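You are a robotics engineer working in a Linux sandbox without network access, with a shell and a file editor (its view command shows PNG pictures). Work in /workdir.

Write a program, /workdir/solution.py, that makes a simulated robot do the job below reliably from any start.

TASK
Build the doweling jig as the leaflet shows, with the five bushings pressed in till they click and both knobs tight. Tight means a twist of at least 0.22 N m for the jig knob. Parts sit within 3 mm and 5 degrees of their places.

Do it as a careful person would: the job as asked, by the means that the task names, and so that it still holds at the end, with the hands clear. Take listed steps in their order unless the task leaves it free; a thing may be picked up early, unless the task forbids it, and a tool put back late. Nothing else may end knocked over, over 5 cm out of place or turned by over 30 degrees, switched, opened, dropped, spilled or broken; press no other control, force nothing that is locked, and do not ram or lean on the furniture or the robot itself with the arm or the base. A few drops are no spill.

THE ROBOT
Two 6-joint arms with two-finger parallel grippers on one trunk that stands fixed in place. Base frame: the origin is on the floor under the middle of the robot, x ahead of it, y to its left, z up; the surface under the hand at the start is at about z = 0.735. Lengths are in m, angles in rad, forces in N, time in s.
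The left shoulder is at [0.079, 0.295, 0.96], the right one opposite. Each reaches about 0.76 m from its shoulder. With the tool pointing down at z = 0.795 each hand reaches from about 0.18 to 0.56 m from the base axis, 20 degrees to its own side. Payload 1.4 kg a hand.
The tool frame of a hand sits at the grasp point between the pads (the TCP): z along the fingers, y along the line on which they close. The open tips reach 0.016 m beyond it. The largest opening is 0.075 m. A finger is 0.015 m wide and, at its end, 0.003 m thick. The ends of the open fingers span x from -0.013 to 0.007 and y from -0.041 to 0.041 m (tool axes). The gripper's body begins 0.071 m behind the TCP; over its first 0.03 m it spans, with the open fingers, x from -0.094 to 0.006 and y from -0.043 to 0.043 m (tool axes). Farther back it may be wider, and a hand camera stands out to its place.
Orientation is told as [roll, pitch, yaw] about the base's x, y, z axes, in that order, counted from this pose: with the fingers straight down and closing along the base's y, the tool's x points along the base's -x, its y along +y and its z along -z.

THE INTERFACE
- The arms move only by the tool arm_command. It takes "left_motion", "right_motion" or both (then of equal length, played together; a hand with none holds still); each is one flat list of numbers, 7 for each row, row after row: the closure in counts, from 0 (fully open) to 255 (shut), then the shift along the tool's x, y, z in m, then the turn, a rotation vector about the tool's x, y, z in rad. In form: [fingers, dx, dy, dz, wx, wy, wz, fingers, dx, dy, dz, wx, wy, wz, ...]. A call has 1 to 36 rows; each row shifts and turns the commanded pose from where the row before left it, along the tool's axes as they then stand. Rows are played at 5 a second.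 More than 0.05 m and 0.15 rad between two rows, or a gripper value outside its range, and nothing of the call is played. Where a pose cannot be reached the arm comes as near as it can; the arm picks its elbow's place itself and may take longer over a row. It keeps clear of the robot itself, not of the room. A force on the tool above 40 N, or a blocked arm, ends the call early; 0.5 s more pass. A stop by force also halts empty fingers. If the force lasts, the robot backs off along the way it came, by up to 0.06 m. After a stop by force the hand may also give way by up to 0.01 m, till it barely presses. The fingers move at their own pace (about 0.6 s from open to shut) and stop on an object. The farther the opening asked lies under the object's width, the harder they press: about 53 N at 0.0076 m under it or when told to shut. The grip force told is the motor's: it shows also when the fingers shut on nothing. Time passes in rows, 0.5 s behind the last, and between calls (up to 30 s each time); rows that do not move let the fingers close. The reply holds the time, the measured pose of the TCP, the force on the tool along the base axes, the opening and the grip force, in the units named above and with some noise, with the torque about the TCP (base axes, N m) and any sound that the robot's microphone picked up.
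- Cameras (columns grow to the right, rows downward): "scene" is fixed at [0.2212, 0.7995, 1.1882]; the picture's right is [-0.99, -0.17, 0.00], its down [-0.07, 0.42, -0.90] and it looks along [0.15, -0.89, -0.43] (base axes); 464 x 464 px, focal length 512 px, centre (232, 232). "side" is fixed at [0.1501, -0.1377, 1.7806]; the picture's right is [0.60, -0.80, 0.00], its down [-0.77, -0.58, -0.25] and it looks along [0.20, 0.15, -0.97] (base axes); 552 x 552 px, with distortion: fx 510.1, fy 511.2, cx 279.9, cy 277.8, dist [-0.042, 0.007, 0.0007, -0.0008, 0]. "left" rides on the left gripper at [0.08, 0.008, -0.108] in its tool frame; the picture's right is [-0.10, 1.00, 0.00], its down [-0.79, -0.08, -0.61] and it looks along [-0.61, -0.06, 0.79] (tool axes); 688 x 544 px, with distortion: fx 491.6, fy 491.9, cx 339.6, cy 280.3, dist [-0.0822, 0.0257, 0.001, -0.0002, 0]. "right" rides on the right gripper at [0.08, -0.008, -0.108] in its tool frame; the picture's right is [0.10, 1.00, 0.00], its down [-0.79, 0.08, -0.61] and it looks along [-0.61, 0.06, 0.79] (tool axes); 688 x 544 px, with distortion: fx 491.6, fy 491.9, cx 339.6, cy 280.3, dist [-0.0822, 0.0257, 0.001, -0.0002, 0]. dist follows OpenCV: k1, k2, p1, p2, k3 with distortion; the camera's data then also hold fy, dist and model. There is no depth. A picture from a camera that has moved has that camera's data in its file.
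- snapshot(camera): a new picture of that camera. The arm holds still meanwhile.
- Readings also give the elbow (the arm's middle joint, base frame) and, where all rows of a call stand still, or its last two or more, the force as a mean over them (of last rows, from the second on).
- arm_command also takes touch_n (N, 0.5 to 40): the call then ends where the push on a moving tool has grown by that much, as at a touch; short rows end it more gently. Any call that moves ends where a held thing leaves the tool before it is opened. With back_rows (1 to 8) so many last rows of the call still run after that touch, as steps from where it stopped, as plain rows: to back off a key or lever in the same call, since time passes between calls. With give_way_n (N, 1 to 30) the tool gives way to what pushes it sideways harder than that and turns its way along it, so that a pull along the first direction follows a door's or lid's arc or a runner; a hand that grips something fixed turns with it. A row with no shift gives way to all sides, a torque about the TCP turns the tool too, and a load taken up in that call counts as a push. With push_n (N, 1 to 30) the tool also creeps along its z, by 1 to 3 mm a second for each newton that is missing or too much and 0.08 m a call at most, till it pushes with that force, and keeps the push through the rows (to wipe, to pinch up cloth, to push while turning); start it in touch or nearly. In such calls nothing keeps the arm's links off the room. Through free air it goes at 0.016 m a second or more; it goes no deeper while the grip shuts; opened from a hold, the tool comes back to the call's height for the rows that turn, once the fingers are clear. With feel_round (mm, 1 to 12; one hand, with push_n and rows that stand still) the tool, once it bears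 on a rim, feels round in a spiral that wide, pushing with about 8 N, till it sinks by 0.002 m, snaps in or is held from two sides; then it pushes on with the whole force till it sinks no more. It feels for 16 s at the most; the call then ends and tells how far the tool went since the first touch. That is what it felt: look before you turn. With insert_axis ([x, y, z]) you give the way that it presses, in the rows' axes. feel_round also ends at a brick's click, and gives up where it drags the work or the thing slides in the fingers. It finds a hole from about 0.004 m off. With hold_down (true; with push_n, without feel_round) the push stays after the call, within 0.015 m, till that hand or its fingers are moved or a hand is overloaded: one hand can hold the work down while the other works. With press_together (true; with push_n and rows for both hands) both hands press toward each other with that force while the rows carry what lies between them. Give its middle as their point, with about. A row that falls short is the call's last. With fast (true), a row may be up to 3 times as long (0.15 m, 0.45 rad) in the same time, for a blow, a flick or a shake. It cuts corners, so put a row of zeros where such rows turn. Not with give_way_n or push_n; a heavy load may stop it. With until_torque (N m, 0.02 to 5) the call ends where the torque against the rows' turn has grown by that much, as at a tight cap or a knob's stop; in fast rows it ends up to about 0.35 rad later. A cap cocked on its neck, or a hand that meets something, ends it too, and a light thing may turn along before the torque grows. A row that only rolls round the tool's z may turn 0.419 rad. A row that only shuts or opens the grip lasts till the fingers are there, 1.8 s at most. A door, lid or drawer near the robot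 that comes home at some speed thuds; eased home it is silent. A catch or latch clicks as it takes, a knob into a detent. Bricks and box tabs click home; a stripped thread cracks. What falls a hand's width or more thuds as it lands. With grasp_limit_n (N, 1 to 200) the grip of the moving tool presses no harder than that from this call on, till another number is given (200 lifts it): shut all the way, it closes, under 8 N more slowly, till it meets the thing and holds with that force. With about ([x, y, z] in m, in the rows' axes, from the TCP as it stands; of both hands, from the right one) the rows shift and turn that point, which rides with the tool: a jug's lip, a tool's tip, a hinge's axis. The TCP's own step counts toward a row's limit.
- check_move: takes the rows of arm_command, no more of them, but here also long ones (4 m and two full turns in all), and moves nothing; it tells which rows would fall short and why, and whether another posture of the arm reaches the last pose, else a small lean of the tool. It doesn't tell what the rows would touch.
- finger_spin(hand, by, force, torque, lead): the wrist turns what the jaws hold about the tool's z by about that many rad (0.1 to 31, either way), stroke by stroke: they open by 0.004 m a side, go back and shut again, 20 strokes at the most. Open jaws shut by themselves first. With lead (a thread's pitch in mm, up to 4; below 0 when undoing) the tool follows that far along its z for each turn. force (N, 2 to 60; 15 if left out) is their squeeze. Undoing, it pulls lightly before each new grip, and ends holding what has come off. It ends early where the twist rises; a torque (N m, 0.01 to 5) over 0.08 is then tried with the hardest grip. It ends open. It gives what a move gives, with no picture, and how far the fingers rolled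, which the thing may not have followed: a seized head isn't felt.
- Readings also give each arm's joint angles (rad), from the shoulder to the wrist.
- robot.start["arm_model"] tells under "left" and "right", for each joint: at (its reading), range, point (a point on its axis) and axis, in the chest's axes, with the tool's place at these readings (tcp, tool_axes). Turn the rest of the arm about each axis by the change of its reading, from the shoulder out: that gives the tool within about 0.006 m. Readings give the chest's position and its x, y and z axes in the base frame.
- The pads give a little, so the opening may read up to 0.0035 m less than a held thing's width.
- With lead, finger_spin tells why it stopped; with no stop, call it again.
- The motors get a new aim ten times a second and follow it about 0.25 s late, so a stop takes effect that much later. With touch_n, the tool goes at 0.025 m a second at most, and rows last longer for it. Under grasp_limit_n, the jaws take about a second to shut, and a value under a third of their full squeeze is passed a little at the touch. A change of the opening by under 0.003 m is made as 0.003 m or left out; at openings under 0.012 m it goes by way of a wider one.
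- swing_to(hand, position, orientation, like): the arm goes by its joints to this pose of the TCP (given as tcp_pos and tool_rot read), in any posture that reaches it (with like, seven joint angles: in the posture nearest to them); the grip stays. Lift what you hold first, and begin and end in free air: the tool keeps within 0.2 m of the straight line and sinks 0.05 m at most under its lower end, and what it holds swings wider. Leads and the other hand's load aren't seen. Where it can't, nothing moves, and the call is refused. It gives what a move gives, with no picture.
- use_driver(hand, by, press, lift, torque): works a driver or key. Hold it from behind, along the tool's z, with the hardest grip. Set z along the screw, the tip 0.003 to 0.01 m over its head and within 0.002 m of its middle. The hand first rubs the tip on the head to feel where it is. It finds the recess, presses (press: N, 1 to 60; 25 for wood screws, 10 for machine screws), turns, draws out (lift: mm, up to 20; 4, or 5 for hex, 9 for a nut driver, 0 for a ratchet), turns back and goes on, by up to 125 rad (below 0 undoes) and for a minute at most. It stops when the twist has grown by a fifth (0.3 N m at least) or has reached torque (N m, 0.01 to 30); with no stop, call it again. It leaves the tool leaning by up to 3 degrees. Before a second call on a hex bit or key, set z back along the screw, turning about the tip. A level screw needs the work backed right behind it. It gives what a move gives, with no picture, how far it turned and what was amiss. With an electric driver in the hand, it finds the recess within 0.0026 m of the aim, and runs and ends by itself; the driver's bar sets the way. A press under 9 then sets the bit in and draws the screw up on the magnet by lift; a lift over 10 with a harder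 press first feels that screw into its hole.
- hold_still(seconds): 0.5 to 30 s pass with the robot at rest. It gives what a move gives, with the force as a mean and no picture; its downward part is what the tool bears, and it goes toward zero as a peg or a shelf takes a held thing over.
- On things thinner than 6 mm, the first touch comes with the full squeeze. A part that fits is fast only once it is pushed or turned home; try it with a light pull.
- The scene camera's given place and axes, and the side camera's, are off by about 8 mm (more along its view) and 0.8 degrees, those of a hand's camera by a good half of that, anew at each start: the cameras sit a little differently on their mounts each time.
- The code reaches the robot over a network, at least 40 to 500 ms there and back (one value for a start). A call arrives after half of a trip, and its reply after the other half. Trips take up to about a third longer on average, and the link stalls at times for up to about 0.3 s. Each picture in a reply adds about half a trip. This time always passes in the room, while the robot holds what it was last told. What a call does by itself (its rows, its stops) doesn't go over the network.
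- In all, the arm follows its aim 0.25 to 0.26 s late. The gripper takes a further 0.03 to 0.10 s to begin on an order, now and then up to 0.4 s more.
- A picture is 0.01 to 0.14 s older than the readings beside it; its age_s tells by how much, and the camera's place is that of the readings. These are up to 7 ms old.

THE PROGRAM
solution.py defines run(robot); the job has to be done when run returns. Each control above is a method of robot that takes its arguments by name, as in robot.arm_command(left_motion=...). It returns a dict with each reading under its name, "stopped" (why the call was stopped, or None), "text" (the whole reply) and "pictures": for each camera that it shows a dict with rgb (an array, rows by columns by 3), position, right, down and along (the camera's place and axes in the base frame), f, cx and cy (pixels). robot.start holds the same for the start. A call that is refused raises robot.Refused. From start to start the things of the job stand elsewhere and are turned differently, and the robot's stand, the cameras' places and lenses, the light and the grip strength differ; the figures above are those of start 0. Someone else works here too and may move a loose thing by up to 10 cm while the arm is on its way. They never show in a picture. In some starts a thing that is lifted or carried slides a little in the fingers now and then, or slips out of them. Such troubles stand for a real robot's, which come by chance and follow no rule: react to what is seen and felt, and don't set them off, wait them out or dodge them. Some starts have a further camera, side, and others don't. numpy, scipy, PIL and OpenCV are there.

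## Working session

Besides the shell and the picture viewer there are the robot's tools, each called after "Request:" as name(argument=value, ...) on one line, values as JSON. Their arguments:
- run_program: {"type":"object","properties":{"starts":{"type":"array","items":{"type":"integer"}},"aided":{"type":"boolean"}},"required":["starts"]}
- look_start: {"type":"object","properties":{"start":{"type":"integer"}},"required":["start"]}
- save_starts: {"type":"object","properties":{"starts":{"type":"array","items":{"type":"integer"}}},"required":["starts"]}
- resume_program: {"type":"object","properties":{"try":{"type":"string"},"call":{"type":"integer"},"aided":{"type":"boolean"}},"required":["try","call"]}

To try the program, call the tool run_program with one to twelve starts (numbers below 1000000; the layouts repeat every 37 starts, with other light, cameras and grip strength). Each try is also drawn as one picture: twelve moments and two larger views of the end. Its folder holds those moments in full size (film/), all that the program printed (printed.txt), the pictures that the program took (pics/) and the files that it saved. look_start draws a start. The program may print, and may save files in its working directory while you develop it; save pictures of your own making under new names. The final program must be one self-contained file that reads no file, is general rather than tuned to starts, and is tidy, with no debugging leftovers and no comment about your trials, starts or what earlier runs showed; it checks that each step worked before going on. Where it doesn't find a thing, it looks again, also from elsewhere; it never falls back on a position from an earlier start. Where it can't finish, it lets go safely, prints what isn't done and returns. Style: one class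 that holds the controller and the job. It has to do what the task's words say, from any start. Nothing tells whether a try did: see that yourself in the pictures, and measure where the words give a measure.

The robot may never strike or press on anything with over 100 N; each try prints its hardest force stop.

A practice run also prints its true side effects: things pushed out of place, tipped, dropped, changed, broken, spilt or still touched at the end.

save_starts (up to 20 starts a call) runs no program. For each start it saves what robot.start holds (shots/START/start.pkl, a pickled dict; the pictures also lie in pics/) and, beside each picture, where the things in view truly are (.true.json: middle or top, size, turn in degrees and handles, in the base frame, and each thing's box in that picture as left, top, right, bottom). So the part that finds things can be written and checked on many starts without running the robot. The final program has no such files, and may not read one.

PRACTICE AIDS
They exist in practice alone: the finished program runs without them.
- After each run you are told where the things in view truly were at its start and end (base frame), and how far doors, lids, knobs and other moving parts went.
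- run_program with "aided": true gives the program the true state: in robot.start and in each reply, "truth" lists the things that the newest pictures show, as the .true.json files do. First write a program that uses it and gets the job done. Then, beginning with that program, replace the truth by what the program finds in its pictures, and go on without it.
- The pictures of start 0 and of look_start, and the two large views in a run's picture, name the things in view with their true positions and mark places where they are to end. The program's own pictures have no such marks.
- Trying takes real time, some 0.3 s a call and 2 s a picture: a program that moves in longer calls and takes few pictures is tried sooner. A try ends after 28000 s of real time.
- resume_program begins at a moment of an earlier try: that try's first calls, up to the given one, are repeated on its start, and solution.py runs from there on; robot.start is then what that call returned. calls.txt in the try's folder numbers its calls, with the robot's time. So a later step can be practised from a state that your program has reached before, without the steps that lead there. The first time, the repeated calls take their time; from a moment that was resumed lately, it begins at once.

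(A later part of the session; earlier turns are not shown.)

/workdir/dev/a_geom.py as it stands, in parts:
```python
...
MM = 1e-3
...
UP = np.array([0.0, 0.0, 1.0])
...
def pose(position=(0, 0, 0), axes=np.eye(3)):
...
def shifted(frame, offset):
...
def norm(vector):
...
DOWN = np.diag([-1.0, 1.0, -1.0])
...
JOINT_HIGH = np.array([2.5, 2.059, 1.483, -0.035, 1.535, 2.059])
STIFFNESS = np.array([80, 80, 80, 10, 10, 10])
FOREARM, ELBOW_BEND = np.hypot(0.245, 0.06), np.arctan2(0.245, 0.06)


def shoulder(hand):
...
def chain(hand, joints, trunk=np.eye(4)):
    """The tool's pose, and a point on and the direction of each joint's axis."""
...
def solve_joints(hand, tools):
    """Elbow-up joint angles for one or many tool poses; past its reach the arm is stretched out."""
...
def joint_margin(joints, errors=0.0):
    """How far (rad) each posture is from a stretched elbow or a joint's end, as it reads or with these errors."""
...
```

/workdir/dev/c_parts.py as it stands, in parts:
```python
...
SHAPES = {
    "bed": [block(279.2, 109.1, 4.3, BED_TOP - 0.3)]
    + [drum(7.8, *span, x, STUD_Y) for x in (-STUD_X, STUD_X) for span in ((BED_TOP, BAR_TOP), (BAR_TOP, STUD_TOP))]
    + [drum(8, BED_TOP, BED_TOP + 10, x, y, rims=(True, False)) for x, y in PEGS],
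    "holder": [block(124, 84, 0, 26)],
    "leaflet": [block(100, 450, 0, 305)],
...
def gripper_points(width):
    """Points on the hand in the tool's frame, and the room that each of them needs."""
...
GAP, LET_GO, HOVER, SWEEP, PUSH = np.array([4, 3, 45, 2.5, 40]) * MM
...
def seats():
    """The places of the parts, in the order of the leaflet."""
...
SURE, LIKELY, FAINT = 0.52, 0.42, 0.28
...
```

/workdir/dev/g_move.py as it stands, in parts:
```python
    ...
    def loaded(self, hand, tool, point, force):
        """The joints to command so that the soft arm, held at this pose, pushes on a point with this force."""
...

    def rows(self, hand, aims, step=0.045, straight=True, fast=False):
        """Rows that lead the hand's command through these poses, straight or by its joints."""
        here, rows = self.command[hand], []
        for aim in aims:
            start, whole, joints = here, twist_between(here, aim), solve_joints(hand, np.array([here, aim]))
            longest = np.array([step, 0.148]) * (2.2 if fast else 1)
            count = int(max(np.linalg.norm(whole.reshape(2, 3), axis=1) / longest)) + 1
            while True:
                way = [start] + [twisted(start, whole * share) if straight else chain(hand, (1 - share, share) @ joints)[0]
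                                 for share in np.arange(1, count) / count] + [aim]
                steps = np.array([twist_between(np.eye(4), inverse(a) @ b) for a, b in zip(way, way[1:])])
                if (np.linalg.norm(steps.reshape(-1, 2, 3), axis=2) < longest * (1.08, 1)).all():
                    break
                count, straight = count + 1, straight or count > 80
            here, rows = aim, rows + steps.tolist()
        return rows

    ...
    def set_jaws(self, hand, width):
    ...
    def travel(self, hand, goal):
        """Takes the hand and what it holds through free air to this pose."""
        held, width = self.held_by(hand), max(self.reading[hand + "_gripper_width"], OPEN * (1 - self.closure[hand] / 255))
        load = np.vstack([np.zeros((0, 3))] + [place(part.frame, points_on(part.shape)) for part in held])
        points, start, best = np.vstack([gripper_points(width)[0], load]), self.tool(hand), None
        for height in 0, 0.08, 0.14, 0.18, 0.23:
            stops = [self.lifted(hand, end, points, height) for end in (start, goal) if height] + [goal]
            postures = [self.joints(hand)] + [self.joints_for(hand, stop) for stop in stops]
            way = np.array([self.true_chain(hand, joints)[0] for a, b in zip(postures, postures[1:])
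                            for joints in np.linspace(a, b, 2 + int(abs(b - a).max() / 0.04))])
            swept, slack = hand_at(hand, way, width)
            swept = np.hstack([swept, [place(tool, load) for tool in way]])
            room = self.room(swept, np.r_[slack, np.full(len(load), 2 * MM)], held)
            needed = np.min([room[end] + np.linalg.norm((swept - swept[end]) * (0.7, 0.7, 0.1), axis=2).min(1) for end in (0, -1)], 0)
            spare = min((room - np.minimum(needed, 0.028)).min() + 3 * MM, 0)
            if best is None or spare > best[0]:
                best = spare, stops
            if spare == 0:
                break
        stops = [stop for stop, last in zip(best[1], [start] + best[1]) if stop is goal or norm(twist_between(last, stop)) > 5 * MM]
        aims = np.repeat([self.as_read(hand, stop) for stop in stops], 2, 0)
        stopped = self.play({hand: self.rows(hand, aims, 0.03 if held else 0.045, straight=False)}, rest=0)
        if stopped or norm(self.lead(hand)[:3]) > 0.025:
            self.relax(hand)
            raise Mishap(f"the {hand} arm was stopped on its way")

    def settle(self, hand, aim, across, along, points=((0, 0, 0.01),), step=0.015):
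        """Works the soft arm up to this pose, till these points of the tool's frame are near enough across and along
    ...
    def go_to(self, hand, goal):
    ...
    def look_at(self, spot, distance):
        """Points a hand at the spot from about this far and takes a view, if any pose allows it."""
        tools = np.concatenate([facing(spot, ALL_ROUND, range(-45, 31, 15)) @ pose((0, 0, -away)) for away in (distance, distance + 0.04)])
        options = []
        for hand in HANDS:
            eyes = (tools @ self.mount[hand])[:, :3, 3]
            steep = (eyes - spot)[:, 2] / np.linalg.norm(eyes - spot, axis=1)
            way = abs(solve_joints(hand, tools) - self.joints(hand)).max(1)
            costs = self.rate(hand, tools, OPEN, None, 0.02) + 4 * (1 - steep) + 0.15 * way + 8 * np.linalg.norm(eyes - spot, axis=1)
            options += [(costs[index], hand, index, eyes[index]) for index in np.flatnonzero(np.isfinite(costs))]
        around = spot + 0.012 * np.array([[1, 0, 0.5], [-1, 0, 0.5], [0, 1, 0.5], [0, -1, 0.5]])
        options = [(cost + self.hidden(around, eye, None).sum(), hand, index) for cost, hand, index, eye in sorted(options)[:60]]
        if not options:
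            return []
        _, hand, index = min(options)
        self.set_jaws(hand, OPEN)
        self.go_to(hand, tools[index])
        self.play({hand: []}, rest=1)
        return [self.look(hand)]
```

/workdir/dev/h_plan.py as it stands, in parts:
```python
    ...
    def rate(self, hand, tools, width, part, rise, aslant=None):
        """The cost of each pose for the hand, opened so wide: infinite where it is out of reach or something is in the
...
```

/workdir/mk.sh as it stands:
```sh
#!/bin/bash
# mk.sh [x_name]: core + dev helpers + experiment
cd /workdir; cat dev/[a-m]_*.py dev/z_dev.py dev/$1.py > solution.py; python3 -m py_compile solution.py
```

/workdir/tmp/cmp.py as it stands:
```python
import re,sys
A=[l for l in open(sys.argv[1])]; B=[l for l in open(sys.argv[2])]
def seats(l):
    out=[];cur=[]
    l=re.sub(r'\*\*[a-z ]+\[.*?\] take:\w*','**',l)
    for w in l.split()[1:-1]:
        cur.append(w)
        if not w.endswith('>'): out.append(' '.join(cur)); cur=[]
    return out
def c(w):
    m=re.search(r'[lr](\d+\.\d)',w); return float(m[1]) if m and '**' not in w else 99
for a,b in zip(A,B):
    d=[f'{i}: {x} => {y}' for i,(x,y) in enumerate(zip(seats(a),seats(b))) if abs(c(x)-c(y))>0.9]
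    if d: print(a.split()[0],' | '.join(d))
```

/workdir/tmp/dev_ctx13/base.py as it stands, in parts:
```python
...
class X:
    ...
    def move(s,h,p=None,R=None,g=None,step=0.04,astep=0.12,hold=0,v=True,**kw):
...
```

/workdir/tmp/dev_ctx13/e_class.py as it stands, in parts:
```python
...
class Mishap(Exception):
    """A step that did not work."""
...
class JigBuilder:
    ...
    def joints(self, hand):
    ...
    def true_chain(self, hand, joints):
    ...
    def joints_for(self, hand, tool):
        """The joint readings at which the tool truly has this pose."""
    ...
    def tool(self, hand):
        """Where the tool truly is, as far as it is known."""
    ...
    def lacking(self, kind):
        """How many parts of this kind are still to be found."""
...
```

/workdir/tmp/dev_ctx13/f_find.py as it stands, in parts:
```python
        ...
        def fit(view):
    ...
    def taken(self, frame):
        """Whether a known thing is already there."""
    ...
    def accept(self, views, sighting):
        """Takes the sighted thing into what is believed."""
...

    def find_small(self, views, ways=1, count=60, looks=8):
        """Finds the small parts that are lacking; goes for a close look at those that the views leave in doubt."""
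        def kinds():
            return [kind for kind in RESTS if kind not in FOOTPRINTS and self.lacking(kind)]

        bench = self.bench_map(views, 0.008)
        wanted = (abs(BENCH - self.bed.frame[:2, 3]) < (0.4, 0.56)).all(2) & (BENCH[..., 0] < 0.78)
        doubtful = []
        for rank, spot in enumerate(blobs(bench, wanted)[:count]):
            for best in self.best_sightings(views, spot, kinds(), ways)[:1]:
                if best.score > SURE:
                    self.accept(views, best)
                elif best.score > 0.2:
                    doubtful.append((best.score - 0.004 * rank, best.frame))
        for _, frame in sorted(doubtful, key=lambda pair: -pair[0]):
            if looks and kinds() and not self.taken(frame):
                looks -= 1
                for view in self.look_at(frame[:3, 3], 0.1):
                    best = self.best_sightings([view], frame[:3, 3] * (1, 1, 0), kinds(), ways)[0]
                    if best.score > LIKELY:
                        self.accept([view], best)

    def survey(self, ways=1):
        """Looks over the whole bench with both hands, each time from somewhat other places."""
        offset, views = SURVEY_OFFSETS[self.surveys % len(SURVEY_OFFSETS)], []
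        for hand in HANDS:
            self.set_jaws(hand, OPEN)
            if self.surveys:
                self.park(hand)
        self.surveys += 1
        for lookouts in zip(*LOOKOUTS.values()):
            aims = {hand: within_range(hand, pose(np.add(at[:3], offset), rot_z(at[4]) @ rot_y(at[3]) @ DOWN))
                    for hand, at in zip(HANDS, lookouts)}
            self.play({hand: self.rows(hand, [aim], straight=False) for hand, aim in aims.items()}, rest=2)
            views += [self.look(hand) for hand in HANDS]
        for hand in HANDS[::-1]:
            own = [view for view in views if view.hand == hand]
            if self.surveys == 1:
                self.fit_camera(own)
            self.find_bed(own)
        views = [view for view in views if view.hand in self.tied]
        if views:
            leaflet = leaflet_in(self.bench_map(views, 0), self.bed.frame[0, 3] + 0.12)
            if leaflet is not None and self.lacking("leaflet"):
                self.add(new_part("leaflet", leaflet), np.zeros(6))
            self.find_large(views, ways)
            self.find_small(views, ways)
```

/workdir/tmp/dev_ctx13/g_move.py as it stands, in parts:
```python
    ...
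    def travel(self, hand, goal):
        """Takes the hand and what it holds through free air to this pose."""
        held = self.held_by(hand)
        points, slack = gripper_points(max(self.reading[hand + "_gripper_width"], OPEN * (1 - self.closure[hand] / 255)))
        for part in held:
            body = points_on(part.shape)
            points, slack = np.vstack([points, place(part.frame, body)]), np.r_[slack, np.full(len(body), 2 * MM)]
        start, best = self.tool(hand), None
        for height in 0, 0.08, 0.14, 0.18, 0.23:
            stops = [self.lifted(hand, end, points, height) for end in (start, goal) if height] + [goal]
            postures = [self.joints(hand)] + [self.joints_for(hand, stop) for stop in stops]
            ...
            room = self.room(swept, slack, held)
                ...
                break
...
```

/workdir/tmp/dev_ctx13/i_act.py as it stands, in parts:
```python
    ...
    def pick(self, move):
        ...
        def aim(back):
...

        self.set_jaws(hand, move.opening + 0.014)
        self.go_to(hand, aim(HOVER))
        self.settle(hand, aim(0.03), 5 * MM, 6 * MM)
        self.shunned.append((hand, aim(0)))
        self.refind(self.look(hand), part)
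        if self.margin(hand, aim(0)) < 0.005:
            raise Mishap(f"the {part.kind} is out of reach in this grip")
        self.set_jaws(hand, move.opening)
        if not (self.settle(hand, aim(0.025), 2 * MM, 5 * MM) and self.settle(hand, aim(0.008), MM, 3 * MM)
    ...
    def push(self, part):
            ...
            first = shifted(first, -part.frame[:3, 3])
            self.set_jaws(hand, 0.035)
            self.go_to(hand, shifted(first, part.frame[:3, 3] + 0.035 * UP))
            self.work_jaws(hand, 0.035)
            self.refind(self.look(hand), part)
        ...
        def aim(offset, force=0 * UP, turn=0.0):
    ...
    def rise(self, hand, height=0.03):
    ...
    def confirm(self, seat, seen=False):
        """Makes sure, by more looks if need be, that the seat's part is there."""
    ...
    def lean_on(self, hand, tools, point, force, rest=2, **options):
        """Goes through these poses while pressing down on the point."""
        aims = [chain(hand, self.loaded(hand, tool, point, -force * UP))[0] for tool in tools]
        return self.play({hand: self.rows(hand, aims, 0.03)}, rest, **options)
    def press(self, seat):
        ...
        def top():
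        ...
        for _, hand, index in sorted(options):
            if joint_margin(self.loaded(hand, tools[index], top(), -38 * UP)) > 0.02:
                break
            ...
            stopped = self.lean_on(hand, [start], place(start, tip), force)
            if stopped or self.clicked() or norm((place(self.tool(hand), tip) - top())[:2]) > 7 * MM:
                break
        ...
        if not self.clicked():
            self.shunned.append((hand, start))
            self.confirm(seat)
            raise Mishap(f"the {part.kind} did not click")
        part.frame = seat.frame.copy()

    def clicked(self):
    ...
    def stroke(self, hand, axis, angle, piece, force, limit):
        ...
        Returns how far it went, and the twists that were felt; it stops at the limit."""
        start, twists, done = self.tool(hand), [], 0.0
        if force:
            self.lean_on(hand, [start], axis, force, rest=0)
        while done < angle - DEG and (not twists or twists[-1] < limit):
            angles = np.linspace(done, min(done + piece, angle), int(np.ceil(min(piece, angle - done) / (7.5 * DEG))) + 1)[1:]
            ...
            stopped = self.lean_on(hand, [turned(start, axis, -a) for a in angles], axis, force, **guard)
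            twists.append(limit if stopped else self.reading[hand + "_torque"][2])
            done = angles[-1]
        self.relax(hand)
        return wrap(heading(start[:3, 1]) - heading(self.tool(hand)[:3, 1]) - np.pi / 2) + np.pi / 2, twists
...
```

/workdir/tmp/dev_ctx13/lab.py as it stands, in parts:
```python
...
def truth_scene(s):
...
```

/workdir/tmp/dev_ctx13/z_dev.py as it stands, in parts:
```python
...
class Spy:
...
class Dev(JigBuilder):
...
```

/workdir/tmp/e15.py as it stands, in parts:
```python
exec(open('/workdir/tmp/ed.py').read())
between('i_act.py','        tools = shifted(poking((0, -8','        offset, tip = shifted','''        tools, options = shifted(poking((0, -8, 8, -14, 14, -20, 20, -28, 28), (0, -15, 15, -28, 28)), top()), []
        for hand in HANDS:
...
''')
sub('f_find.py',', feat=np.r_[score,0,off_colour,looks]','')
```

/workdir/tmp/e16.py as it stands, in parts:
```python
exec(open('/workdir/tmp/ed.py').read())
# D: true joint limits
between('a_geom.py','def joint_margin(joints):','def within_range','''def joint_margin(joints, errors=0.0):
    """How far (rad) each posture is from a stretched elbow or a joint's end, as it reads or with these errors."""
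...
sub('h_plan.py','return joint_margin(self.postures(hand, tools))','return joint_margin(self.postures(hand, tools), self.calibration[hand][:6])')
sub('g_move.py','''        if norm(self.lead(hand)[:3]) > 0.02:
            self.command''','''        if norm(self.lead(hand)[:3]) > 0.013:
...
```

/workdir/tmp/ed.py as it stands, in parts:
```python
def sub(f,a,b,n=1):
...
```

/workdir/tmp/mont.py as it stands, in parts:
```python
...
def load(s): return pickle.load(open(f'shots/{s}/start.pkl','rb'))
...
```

```bash
cd /workdir; export OMP_NUM_THREADS=1; cat > tmp/e17.py <<'E'
exec(open('/workdir/tmp/ed.py').read())
sub('g_move.py','''        points, start, best = np.vstack([gripper_points(width)[0], load]), self.tool(hand), None
''','''        start, best = self.tool(hand), None
''')
# A: pressing
sub('g_move.py','''    def rows(self, hand, aims''','''    def bearing_down(self, hand, tool, point, force):
        """The joints to command to press down on a point; the push slants as much as the weak wrist needs."""
        _, points, directions = self.true_chain(hand, self.joints_for(hand, tool))
        lever = np.cross(directions[3], point - points[3])
        excess = force * lever[2] - np.clip(force * lever[2], -WRIST_TORQUE, WRIST_TORQUE)
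        return self.loaded(hand, tool, point, np.r_[lever[:2] * excess / (lever[:2] @ lever[:2]), -force])

    def rows(self, hand, aims''')
sub('a_geom.py','''STIFFNESS = np.array([80, 80, 80, 10, 10, 10])
''','''STIFFNESS = np.array([80, 80, 80, 10, 10, 10])
SHOULDER_TORQUE, WRIST_TORQUE = 11.5, 1.35
''')
sub('i_act.py','chain(hand, self.loaded(hand, tool, point, -force * UP))[0] for tool in tools]','chain(hand, self.bearing_down(hand, tool, point, force))[0] for tool in tools]')
sub('i_act.py','''            way = abs(solve_joints(hand, tools) - self.joints(hand)).max(1)
            costs = self.rate(hand, tools, 0, part, 0.03) + 4 * (1 + tools[:, 2, 2]) + 2 * abs(tools[:, 2, 1]) + 0.3 * way
''','''            way, far = abs(solve_joints(hand, tools) - self.joints(hand)).max(1), max(norm((top() - shoulder(hand))[:2]) - 0.5, 0)
            costs = self.rate(hand, tools, 0, part, 0.03) + 4 * (1 + tools[:, 2, 2]) + 2 * abs(tools[:, 2, 1]) + 0.3 * way + 10 * far
''')
sub('i_act.py','joint_margin(self.loaded(hand, tools[index], top(), -38 * UP)) > 0.02','joint_margin(self.bearing_down(hand, tools[index], top(), 38)) > 0.02')
sub('i_act.py','''        self.set_jaws(hand, 0.035)
        self.go_to(hand, shifted(offset, top() + 0.02 * UP))
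''','''        self.shunned.append((hand, tools[index]))
        self.set_jaws(hand, 0.035)
        self.go_to(hand, shifted(offset, top() + 0.02 * UP))
''')
sub('i_act.py','''            if stopped or self.clicked() or norm(''','''            if self.clicked() or stopped and "blocked" not in stopped or norm(''')
sub('i_act.py','''            self.shunned.append((hand, start))
            self.confirm(seat)
            raise Mishap(f"the {part.kind} did not click")
''','''            self.confirm(seat)
            raise Mishap(f"the {part.kind} did not click")
        self.shunned.pop()
''')
sub('i_act.py','''        start, twists, done = self.tool(hand), [], 0.0
        if force:
''','''        start, twists, done = self.tool(hand), [], 0.0
        force = min(force, SHOULDER_TORQUE / norm((axis - shoulder(hand))[:2]))
        if force:
''')
sub('i_act.py','''            twists.append(limit if stopped else self.reading[hand + "_torque"][2])
            done = angles[-1]
''','''            twists.append(limit if stopped and "torque" in stopped else self.reading[hand + "_torque"][2])
            done = angle if stopped else angles[-1]
''')
# shun before the approach
sub('i_act.py','''        self.set_jaws(hand, move.opening + 0.014)
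        self.go_to(hand, aim(HOVER))
        self.settle(hand, aim(0.03), 5 * MM, 6 * MM)
        self.shunned.append((hand, aim(0)))
''','''        self.shunned.append((hand, aim(0)))
        self.set_jaws(hand, move.opening + 0.014)
        self.go_to(hand, aim(HOVER))
        self.settle(hand, aim(0.03), 5 * MM, 6 * MM)
''')
# C: faint close looks
sub('f_find.py','''        doubtful = []
''','''        doubtful, faint = [], []
''')
sub('f_find.py','''                    if best.score > LIKELY:
                        self.accept([view], best)
''','''                    if best.score > LIKELY:
                        self.accept([view], best)
                    elif best.score > FAINT and self.surveys > 1:
                        faint.append((view, best))
        for view, best in sorted(faint, key=lambda pair: -pair[1].score):
            if self.lacking(best.kind) and not self.taken(best.frame):
                self.accept([view], best)
''')
E
python3 tmp/e17.py; (python3 tmp/t13.py $(seq 0 36) > tmp/t13_motor.txt 2>&1 &) ; cat dev/x_try.py | head -30; grep -n "checkpoint" runs/024_start114/notes.txt; sed -n 150,165p runs/024_start114/notes.txt | cut -c1-150; grep -n "sightings\|refind\|survey" runs/024_start117/notes.txt | cut -c1-170 | head -50
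```

```text
def insert(J,move,S,end=0.0015,release=True):
    part,hand=move.part,move.hand; bar=J.seats[4].part
    def aim(h): return shifted(J.bed.frame@S.frames[move.goal],h*UP)@inverse(part.frame)
    tip=np.zeros(3)
    def miss(): return place(inverse(J.bed.frame)@J.where(part),tip)-place(S.frames[move.goal],tip)
    def off():
        e=twist_between(S.frames[move.goal],inverse(J.bed.frame)@J.where(part)); return miss()/MM,e[3:]/DEG,J.reading[hand+'_force'],'lead',J.lead(hand)/MM
    J.travel(hand,aim(S.entry+0.022)); J.settle(hand,aim(S.entry+0.010),3*MM,4*MM)
    v=J.look(hand); J.sight(v,J.bed); J.sight(v,bar); J.sight(v,part,0.3)
    ok=J.settle(hand,aim(S.entry+0.002),0.6*MM,1.5*MM,place(part.frame,[tip])); J.note('  settled',ok,*off())
    H=[]
    for k in range(20):
        m=miss(); H.append(m[2])
        if m[2]<end or (len(H)>5 and H[-6]-H[-1]<0.001): break
        step=np.clip(0.010+J.lead(hand)[2],-0.002,0.003 if m[2]>S.entry-0.005 else 0.006)
        J.steer(hand,[aim(m[2]-step)]); J.note(f'  down {step/MM:.1f}',*off())
    S.part=part
    if not release: return
    J.relax(hand)
    J.carry_over(part,J.bed,np.r_[0.5,0.5,1,0,0,0]*MM); part.frame=S.frames[move.goal].copy()
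    J.work_jaws(hand,move.width+2*LET_GO)
    J.steer(hand,[shifted(J.tool(hand),UP*0.03)])
    v=J.look(hand); J.sight(v,J.bed); J.sight(v,part,0.3); J.note('  placed',*off())

STEP=6*DEG
def best_arc(J,part):
    """hand, tools along the longest clockwise arc"""
    seat=J.where(part); best=None
    turns=np.array([pose(seat[:3,3],rot_z(-a)) for a in np.arange(60)*STEP])
    G=grips(38,20,(-1,8),8,(0,),range(-40,31,10))
20:[22 60s] == checkpoint stop
45:[88 176s] == checkpoint fence
61:[114 218s] == checkpoint spacer
77:[161 302s] == checkpoint spacer
103:[236 432s] == checkpoint bar
126:[275 490s] == checkpoint small bushing
[326 580s]   feed 5 calls from [ 0.11  0.32 20.35] [ 0.01 -0.02 -0.05] to [-1.07  0.    4.21] [1.1, 0.0, 0.2] TRUE [0.58, -0.028, 0.827] y133.0 t0
[326 580s]    track small bushing bias [0. 0.] 17.0 16.1 16.0 S(-2.0,-0.8)10.0 4.2
[329 582s]   sight bed 0.78 in tool [ 0.09  0.75 -0.04] [0.05 0.03 0.05]
[329 582s]   sight stop 0.85 in tool [-0.06 -0.03  0.08] [ 0.06 -0.02  0.07]
[329 582s]   sight spacer 0.92 in tool [ 0.06  0.06 -0.13] [-0.01 -0.01  0.01]
[329 582s]   sight spacer 0.96 in tool [-0.16 -0.04 -0.09] [ 0.03  0.   -0.03]
[329 582s]   sight bar 0.84 in tool [ 0.06  0.06 -0.26] [-0.   -0.03  0.  ]
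[329 582s]   sight small bushing 0.88 in tool [ 0.32 -0.42  0.31] [-0.    0.01 -0.  ]
[333 594s]   sight bed 0.90 in tool [ 1.14 -1.11  0.67] [0.12 0.02 0.08]
[333 594s]   sight stop 0.87 in tool [-0.31 -0.22 -0.07] [-0.03  0.2  -0.05]
[333 594s]   sight spacer 0.00 in tool [0. 0. 0.] [0. 0. 0.]
[333 594s]   sight spacer 0.00 in tool [0. 0. 0.] [0. 0. 0.]
[333 594s]   sight bar 0.84 in tool [-0.74  0.42 -0.57] [ 0.21  0.09 -0.16]
[333 594s]   sight small bushing 0.79 in tool [-0.54  0.57 -0.91] [ 0.01  0.01 -0.01]
[338 602s]   press 8 [-1.0, -0.5, 6.3] [-1.37 -0.86 -3.17] lean 28
[339 604s]   ! arm_command stopped in row 5 (right hand): the arm was blocked (hand on something outside); the commanded pose is now the measured one 
16:[22 55s]    sightings [0.41 0.23] [('medium', 0.36)]
18:[25 59s] survey 262 s real; lacking ['medium bushing']
20:[48 118s]    sightings [0.41 0.23] [('medium', 0.37)]
26:[63 136s]    sightings [ 0.18 -0.47] [('medium', 0.22)]
28:[67 142s]    sightings [0.28 0.4 ] [('medium', 0.2)]
29:[67 142s] survey 355 s real; lacking ['medium bushing']
31:[90 202s]    sightings [0.41 0.23] [('medium', 0.32)]
33:[93 206s] survey 142 s real; lacking ['medium bushing']
37:[97 213s]   refind stop 1.3 TRUE [0.447, -0.433, 0.749] y121.0 t0
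56:[139 278s]   refind fence 0.97 TRUE [0.512, -0.125, 0.751] y-85.0 t0
72:[164 312s]   refind spacer 1.23 TRUE [0.335, 0.181, 0.755] y52.0 t0
88:[208 385s]   refind spacer 1.07 TRUE [0.486, 0.013, 0.755] y-91.0 t0
117:[255 451s]   refind bar 1.12 TRUE [0.247, -0.149, 0.745] y-95.0 t0
140:[299 531s]   refind small bushing 1.01 TRUE [0.543, 0.069, 0.743] y-41.0 t79
175:[336 592s]   refind medium bushing 1.07 TRUE [0.26, 0.098, 0.744] y79.0 t79
210:[369 644s]   refind large bushing 1.01 TRUE [0.328, 0.109, 0.748] y-45.0 t0
244:[422 743s]    sightings [0.41 0.23] [('medium', 0.35), ('medium', 0.15), ('medium', 0.07)]
247:[425 747s] survey 97 s real; lacking ['medium bushing']
250:[450 808s]    sightings [0.41 0.23] [('medium', 0.33), ('medium', 0.08), ('medium', 0.06)]
254:[456 814s]    sightings [0.26 0.35] [('medium', 0.2), ('medium', 0.13), ('medium', 0.07)]
255:[456 814s] survey 105 s real; lacking ['medium bushing']
258:[481 875s]    sightings [0.41 0.23] [('medium', 0.35), ('medium', 0.12), ('medium', 0.08)]
265:[493 886s] survey 121 s real; lacking ['medium bushing']
268:[518 947s]    sightings [0.41 0.23] [('medium', 0.29), ('medium', 0.11), ('medium', 0.07)]
270:[521 950s] survey 99 s real; lacking ['medium bushing']
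```

```bash
cd /workdir; export OMP_NUM_THREADS=1; cat > tmp/e18.py <<'E'
exec(open('/workdir/tmp/ed.py').read())
sub('f_find.py','''    def find_small(self, views, ways=1, count=60, looks=8):
        """Finds the small parts that are lacking; goes for a close look at those that the views leave in doubt."""''','''    def find_small(self, views, ways=1, count=60, looks=8, least=LIKELY):
        """Finds the small parts that are lacking; goes for a close look at those that the views leave in doubt.
        What is still lacking then is taken to be the best of these that scores the least given."""''')
sub('f_find.py','elif best.score > FAINT and self.surveys > 1:','elif best.score > least:')
sub('f_find.py','''            self.find_small(views, ways)''','''            self.find_small(views, ways, least=FAINT if self.surveys > 1 else LIKELY)''')
E
python3 tmp/e18.py
cat > dev/x_res.py <<'E'
def run(robot):
    import traceback
    st,v=_pk.load(open('/workdir/runs/024_start114/view329.pkl','rb'))
    J=Dev.__new__(Dev); J.robot=Spy(robot,329); vars(J).update(_pk.loads(st))
    for p in J.parts: p.shape=SHAPES.get(p.kind,p.shape)
    try:
        J.rise(v['hand'],.035)
        J.seats[7:]=[] if 0 else J.seats[7:]
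        for seat in J.seats[:7]: J.fit(seat)
    except Exception: print(traceback.format_exc()[-700:])
E
./mk.sh x_res; sed -n 325,332p runs/024_start114/calls.txt | cut -c1-120
```

```text
325 578.7 s arm_command
326 579.8 s arm_command
327 580.9 s arm_command
328 582.2 s arm_command
329 582.3 s snapshot
330 584.5 s arm_command
331 589.7 s arm_command
332 594.2 s arm_command
```

Request:
resume_program(try="024_start114", call=329, aided=true)

```text
start 114: the program ran to its end; ended at 584 s after 1 calls; force stops 0; side effects: none; picture: runs/025_start114/film.png
truly, at the start (base frame, m): jig bed middle [0.582, -0.09, 0.79], turned -97.0 degrees; jig fence middle [0.683, -0.102, 0.751], turned -96.0 degrees; jig stop middle [0.69, -0.32, 0.749], turned -162.0 degrees; guide bar middle [0.424, -0.109, 0.745], turned 69.0 degrees; turned spacer middle [0.521, 0.197, 0.755], turned 164.0 degrees; thick jig washer middle [0.443, -0.294, 0.739], turned -137.0 degrees; turned spacer middle [0.488, 0.276, 0.755], turned 32.0 degrees; thick jig washer middle [0.365, -0.305, 0.739], turned 50.0 degrees; small drill bushing middle [0.478, 0.136, 0.743], turned -145.0 degrees; medium drill bushing middle [0.5, 0.084, 0.744], turned -94.0 degrees; large drill bushing middle [0.725, 0.097, 0.748], turned -112.0 degrees; medium drill bushing middle [0.718, -0.223, 0.744], turned -29.0 degrees; small drill bushing middle [0.582, 0.203, 0.743], turned 95.0 degrees; jig knob middle [0.554, -0.291, 0.748], turned 177.0 degrees; jig knob middle [0.494, -0.392, 0.748], turned 39.0 degrees; raised panel middle [0.516, 0.41, 0.746], turned -93.0 degrees
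truly, at the end (base frame, m): jig bed middle [0.581, -0.09, 0.79], turned -97.0 degrees; jig fence middle [0.609, -0.093, 0.783], turned -96.0 degrees; jig stop middle [0.574, -0.019, 0.781], turned -97.0 degrees; guide bar middle [0.573, -0.089, 0.817], turned -97.0 degrees; turned spacer middle [0.562, -0.199, 0.787], turned 120.0 degrees; thick jig washer middle [0.443, -0.294, 0.739], turned -137.0 degrees; turned spacer middle [0.586, 0.02, 0.787], turned 73.0 degrees; thick jig washer middle [0.365, -0.305, 0.739], turned 50.0 degrees; small drill bushing middle [0.58, -0.028, 0.825], turned 133.0 degrees; medium drill bushing middle [0.5, 0.084, 0.744], turned -94.0 degrees; large drill bushing middle [0.725, 0.097, 0.748], turned -112.0 degrees; medium drill bushing middle [0.718, -0.223, 0.744], turned -29.0 degrees; small drill bushing middle [0.582, 0.203, 0.743], turned 95.0 degrees; jig knob middle [0.554, -0.291, 0.748], turned 177.0 degrees; jig knob middle [0.494, -0.392, 0.748], turned 39.0 degrees; bushing holder middle [0.639, 0.149, 0.748], turned -88.0 degrees
File "solution.py", line 2042, in fit
    self.press(seat)
    ~~~~~~~~~~^^^^^^
  File "solution.py", line 1842, in press
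    self.go_to(hand, shifted(offset, top() + 0.02 * UP))
    ~~~~~~~~~~^^^^^^^^^^^^^^^^^^^^^^^^^^^^^^^^^^^^^^^^^^
  File "solution.py", line 1385, in go_to
    self.park(HANDS[hand == "left"])
    ~~~~~~~~~^^^^^^^^^^^^^^^^^^^^^^^
  File "solution.py", line 1382, in park
    self.travel(hand, parked)
    ~~~~~~~~~~~^^^^^^^^^^^^^^
  File "solution.py", line 1345, in travel
    stops = [self.lifted(hand, end, points, height) for end in (start, goal) if height] + [goal]
                                    ^^^^^^
NameError: name 'points' is not defined. Did you mean: 'print'?
```

```bash
cd /workdir; export OMP_NUM_THREADS=1; python3 - <<'E'
exec(open('/workdir/tmp/ed.py').read())
sub('g_move.py','''        start, best = self.tool(hand), None
''','''        points, start, best = np.vstack([gripper_points(width)[0], load]), self.tool(hand), None
''')
E
./mk.sh x_res; python3 - <<'E'
exec(open('/workdir/dev/lab.py').read())
J=truth_scene(3)
J.play=lambda rows,rest=1,**o: print({h:len(r) for h,r in rows.items()})
J.travel('left',pose((.4,.1,.8),DOWN))
p=J.parts[3]; p.parent='left'; p.frame=np.eye(4)
J.travel('left',pose((.4,.1,.8),DOWN))
E
```

```text
{'left': 6}
{'left': 9}
```

Request:
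resume_program(try="024_start114", call=329, aided=true)

```text
start 114: the program ran to its end; ended at 666 s after 46 calls; force stops 0; side effects: none; picture: runs/026_start114/film.png
truly, at the start (base frame, m): jig bed middle [0.582, -0.09, 0.79], turned -97.0 degrees; jig fence middle [0.683, -0.102, 0.751], turned -96.0 degrees; jig stop middle [0.69, -0.32, 0.749], turned -162.0 degrees; guide bar middle [0.424, -0.109, 0.745], turned 69.0 degrees; turned spacer middle [0.521, 0.197, 0.755], turned 164.0 degrees; thick jig washer middle [0.443, -0.294, 0.739], turned -137.0 degrees; turned spacer middle [0.488, 0.276, 0.755], turned 32.0 degrees; thick jig washer middle [0.365, -0.305, 0.739], turned 50.0 degrees; small drill bushing middle [0.478, 0.136, 0.743], turned -145.0 degrees; medium drill bushing middle [0.5, 0.084, 0.744], turned -94.0 degrees; large drill bushing middle [0.725, 0.097, 0.748], turned -112.0 degrees; medium drill bushing middle [0.718, -0.223, 0.744], turned -29.0 degrees; small drill bushing middle [0.582, 0.203, 0.743], turned 95.0 degrees; jig knob middle [0.554, -0.291, 0.748], turned 177.0 degrees; jig knob middle [0.494, -0.392, 0.748], turned 39.0 degrees; raised panel middle [0.516, 0.41, 0.746], turned -93.0 degrees
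truly, at the end (base frame, m): jig bed middle [0.581, -0.09, 0.79], turned -97.0 degrees; jig fence middle [0.609, -0.093, 0.783], turned -96.0 degrees; jig stop middle [0.574, -0.019, 0.781], turned -97.0 degrees; guide bar middle [0.573, -0.089, 0.817], turned -97.0 degrees; turned spacer middle [0.562, -0.199, 0.787], turned 120.0 degrees; thick jig washer middle [0.443, -0.294, 0.739], turned -137.0 degrees; turned spacer middle [0.586, 0.02, 0.787], turned 73.0 degrees; thick jig washer middle [0.365, -0.305, 0.739], turned 50.0 degrees; small drill bushing middle [0.58, -0.028, 0.824], turned 132.0 degrees; medium drill bushing middle [0.577, -0.056, 0.824], turned 129.0 degrees; large drill bushing middle [0.725, 0.097, 0.748], turned -112.0 degrees; medium drill bushing middle [0.718, -0.223, 0.744], turned -29.0 degrees; small drill bushing middle [0.582, 0.203, 0.743], turned 95.0 degrees; jig knob middle [0.554, -0.291, 0.748], turned 177.0 degrees; jig knob middle [0.494, -0.392, 0.748], turned 39.0 degrees; bushing holder middle [0.639, 0.149, 0.748], turned -88.0 degrees
```

```bash
cd /workdir; grep -v "sight " runs/026_start114/notes.txt | cut -c1-220; cat tmp/t13_motor.txt | wc -l; python3 tmp/cmp.py tmp/t13_after.txt tmp/t13_motor.txt
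```

```text
[330 584s] == checkpoint small bushing
[338 601s]   press 8 [0.7, 0.1, 5.9] [-1.76 -1.06 -2.77] lean 28
[339 603s]   press 16 [-1.8, -1.1, 15.0] [-3.64 -0.81 -5.66] lean 28
[340 604s]   ! arm_command None ['heard: snap']
[340 604s]   press 22 [-3.4, -1.4, 20.2] [-3.67 -0.15 -7.95] lean 28
[341 606s] == checkpoint medium bushing
[341 606s] plan medium bushing left cost 2.6 stage False lean 34>45 roll 0 aslant 0 1s
[345 616s]   refind medium bushing 0.62 TRUE [0.5, 0.084, 0.744] y-94.0 t79
[351 624s]   picked medium bushing width 18.3/20 55.2
[360 639s]   feed 3 calls from [-0.66 -0.   17.75] [ 0.15  0.07 -0.15] to [-1.21 -0.15  4.23] [-0.1, 0.5, 0.4] TRUE [0.577, -0.057, 0.827] y129.0 t1
[360 639s]    track medium bushing bias [0. 0.] 13.3 9.3 4.2
[372 662s]   press 8 [-0.6, -0.5, 7.1] [-1.18 -0.95 -2.77] lean 21
[373 663s]   press 16 [-1.3, -1.5, 13.4] [-3.55 -0.8  -5.55] lean 21
[374 664s]   ! arm_command None ['heard: snap']
[374 664s]   press 22 [-2.4, 0.2, 20.0] [-4.34 -0.93 -8.63] lean 21
30
9 13: r1.4 => r3.4
29 11: r0.9 => r3.4
```

```bash
cd /workdir; ./mk.sh x_full; ls runs | sed 's/_start/ /' | awk '{print $2%37, $1}' | sort -n | awk '{a[$1]=$2} END{for(i=0;i<37;i++) printf "%d:%s ", i, a[i]}'
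```

```text
0:024 1:022 2:018 3:026 4:021 5:024 6:024 7:019 8:024 9:018 10:023 11:022 12:023 13:024 14:024 15:019 16:023 17:024 18:023 19:021 20:024 21:019 22:020 23:021 24:022 25:022 26:022 27:023 28:023 29:024 30:024 31:022 32:024 33:022 34:023 35:007 36:007 
```

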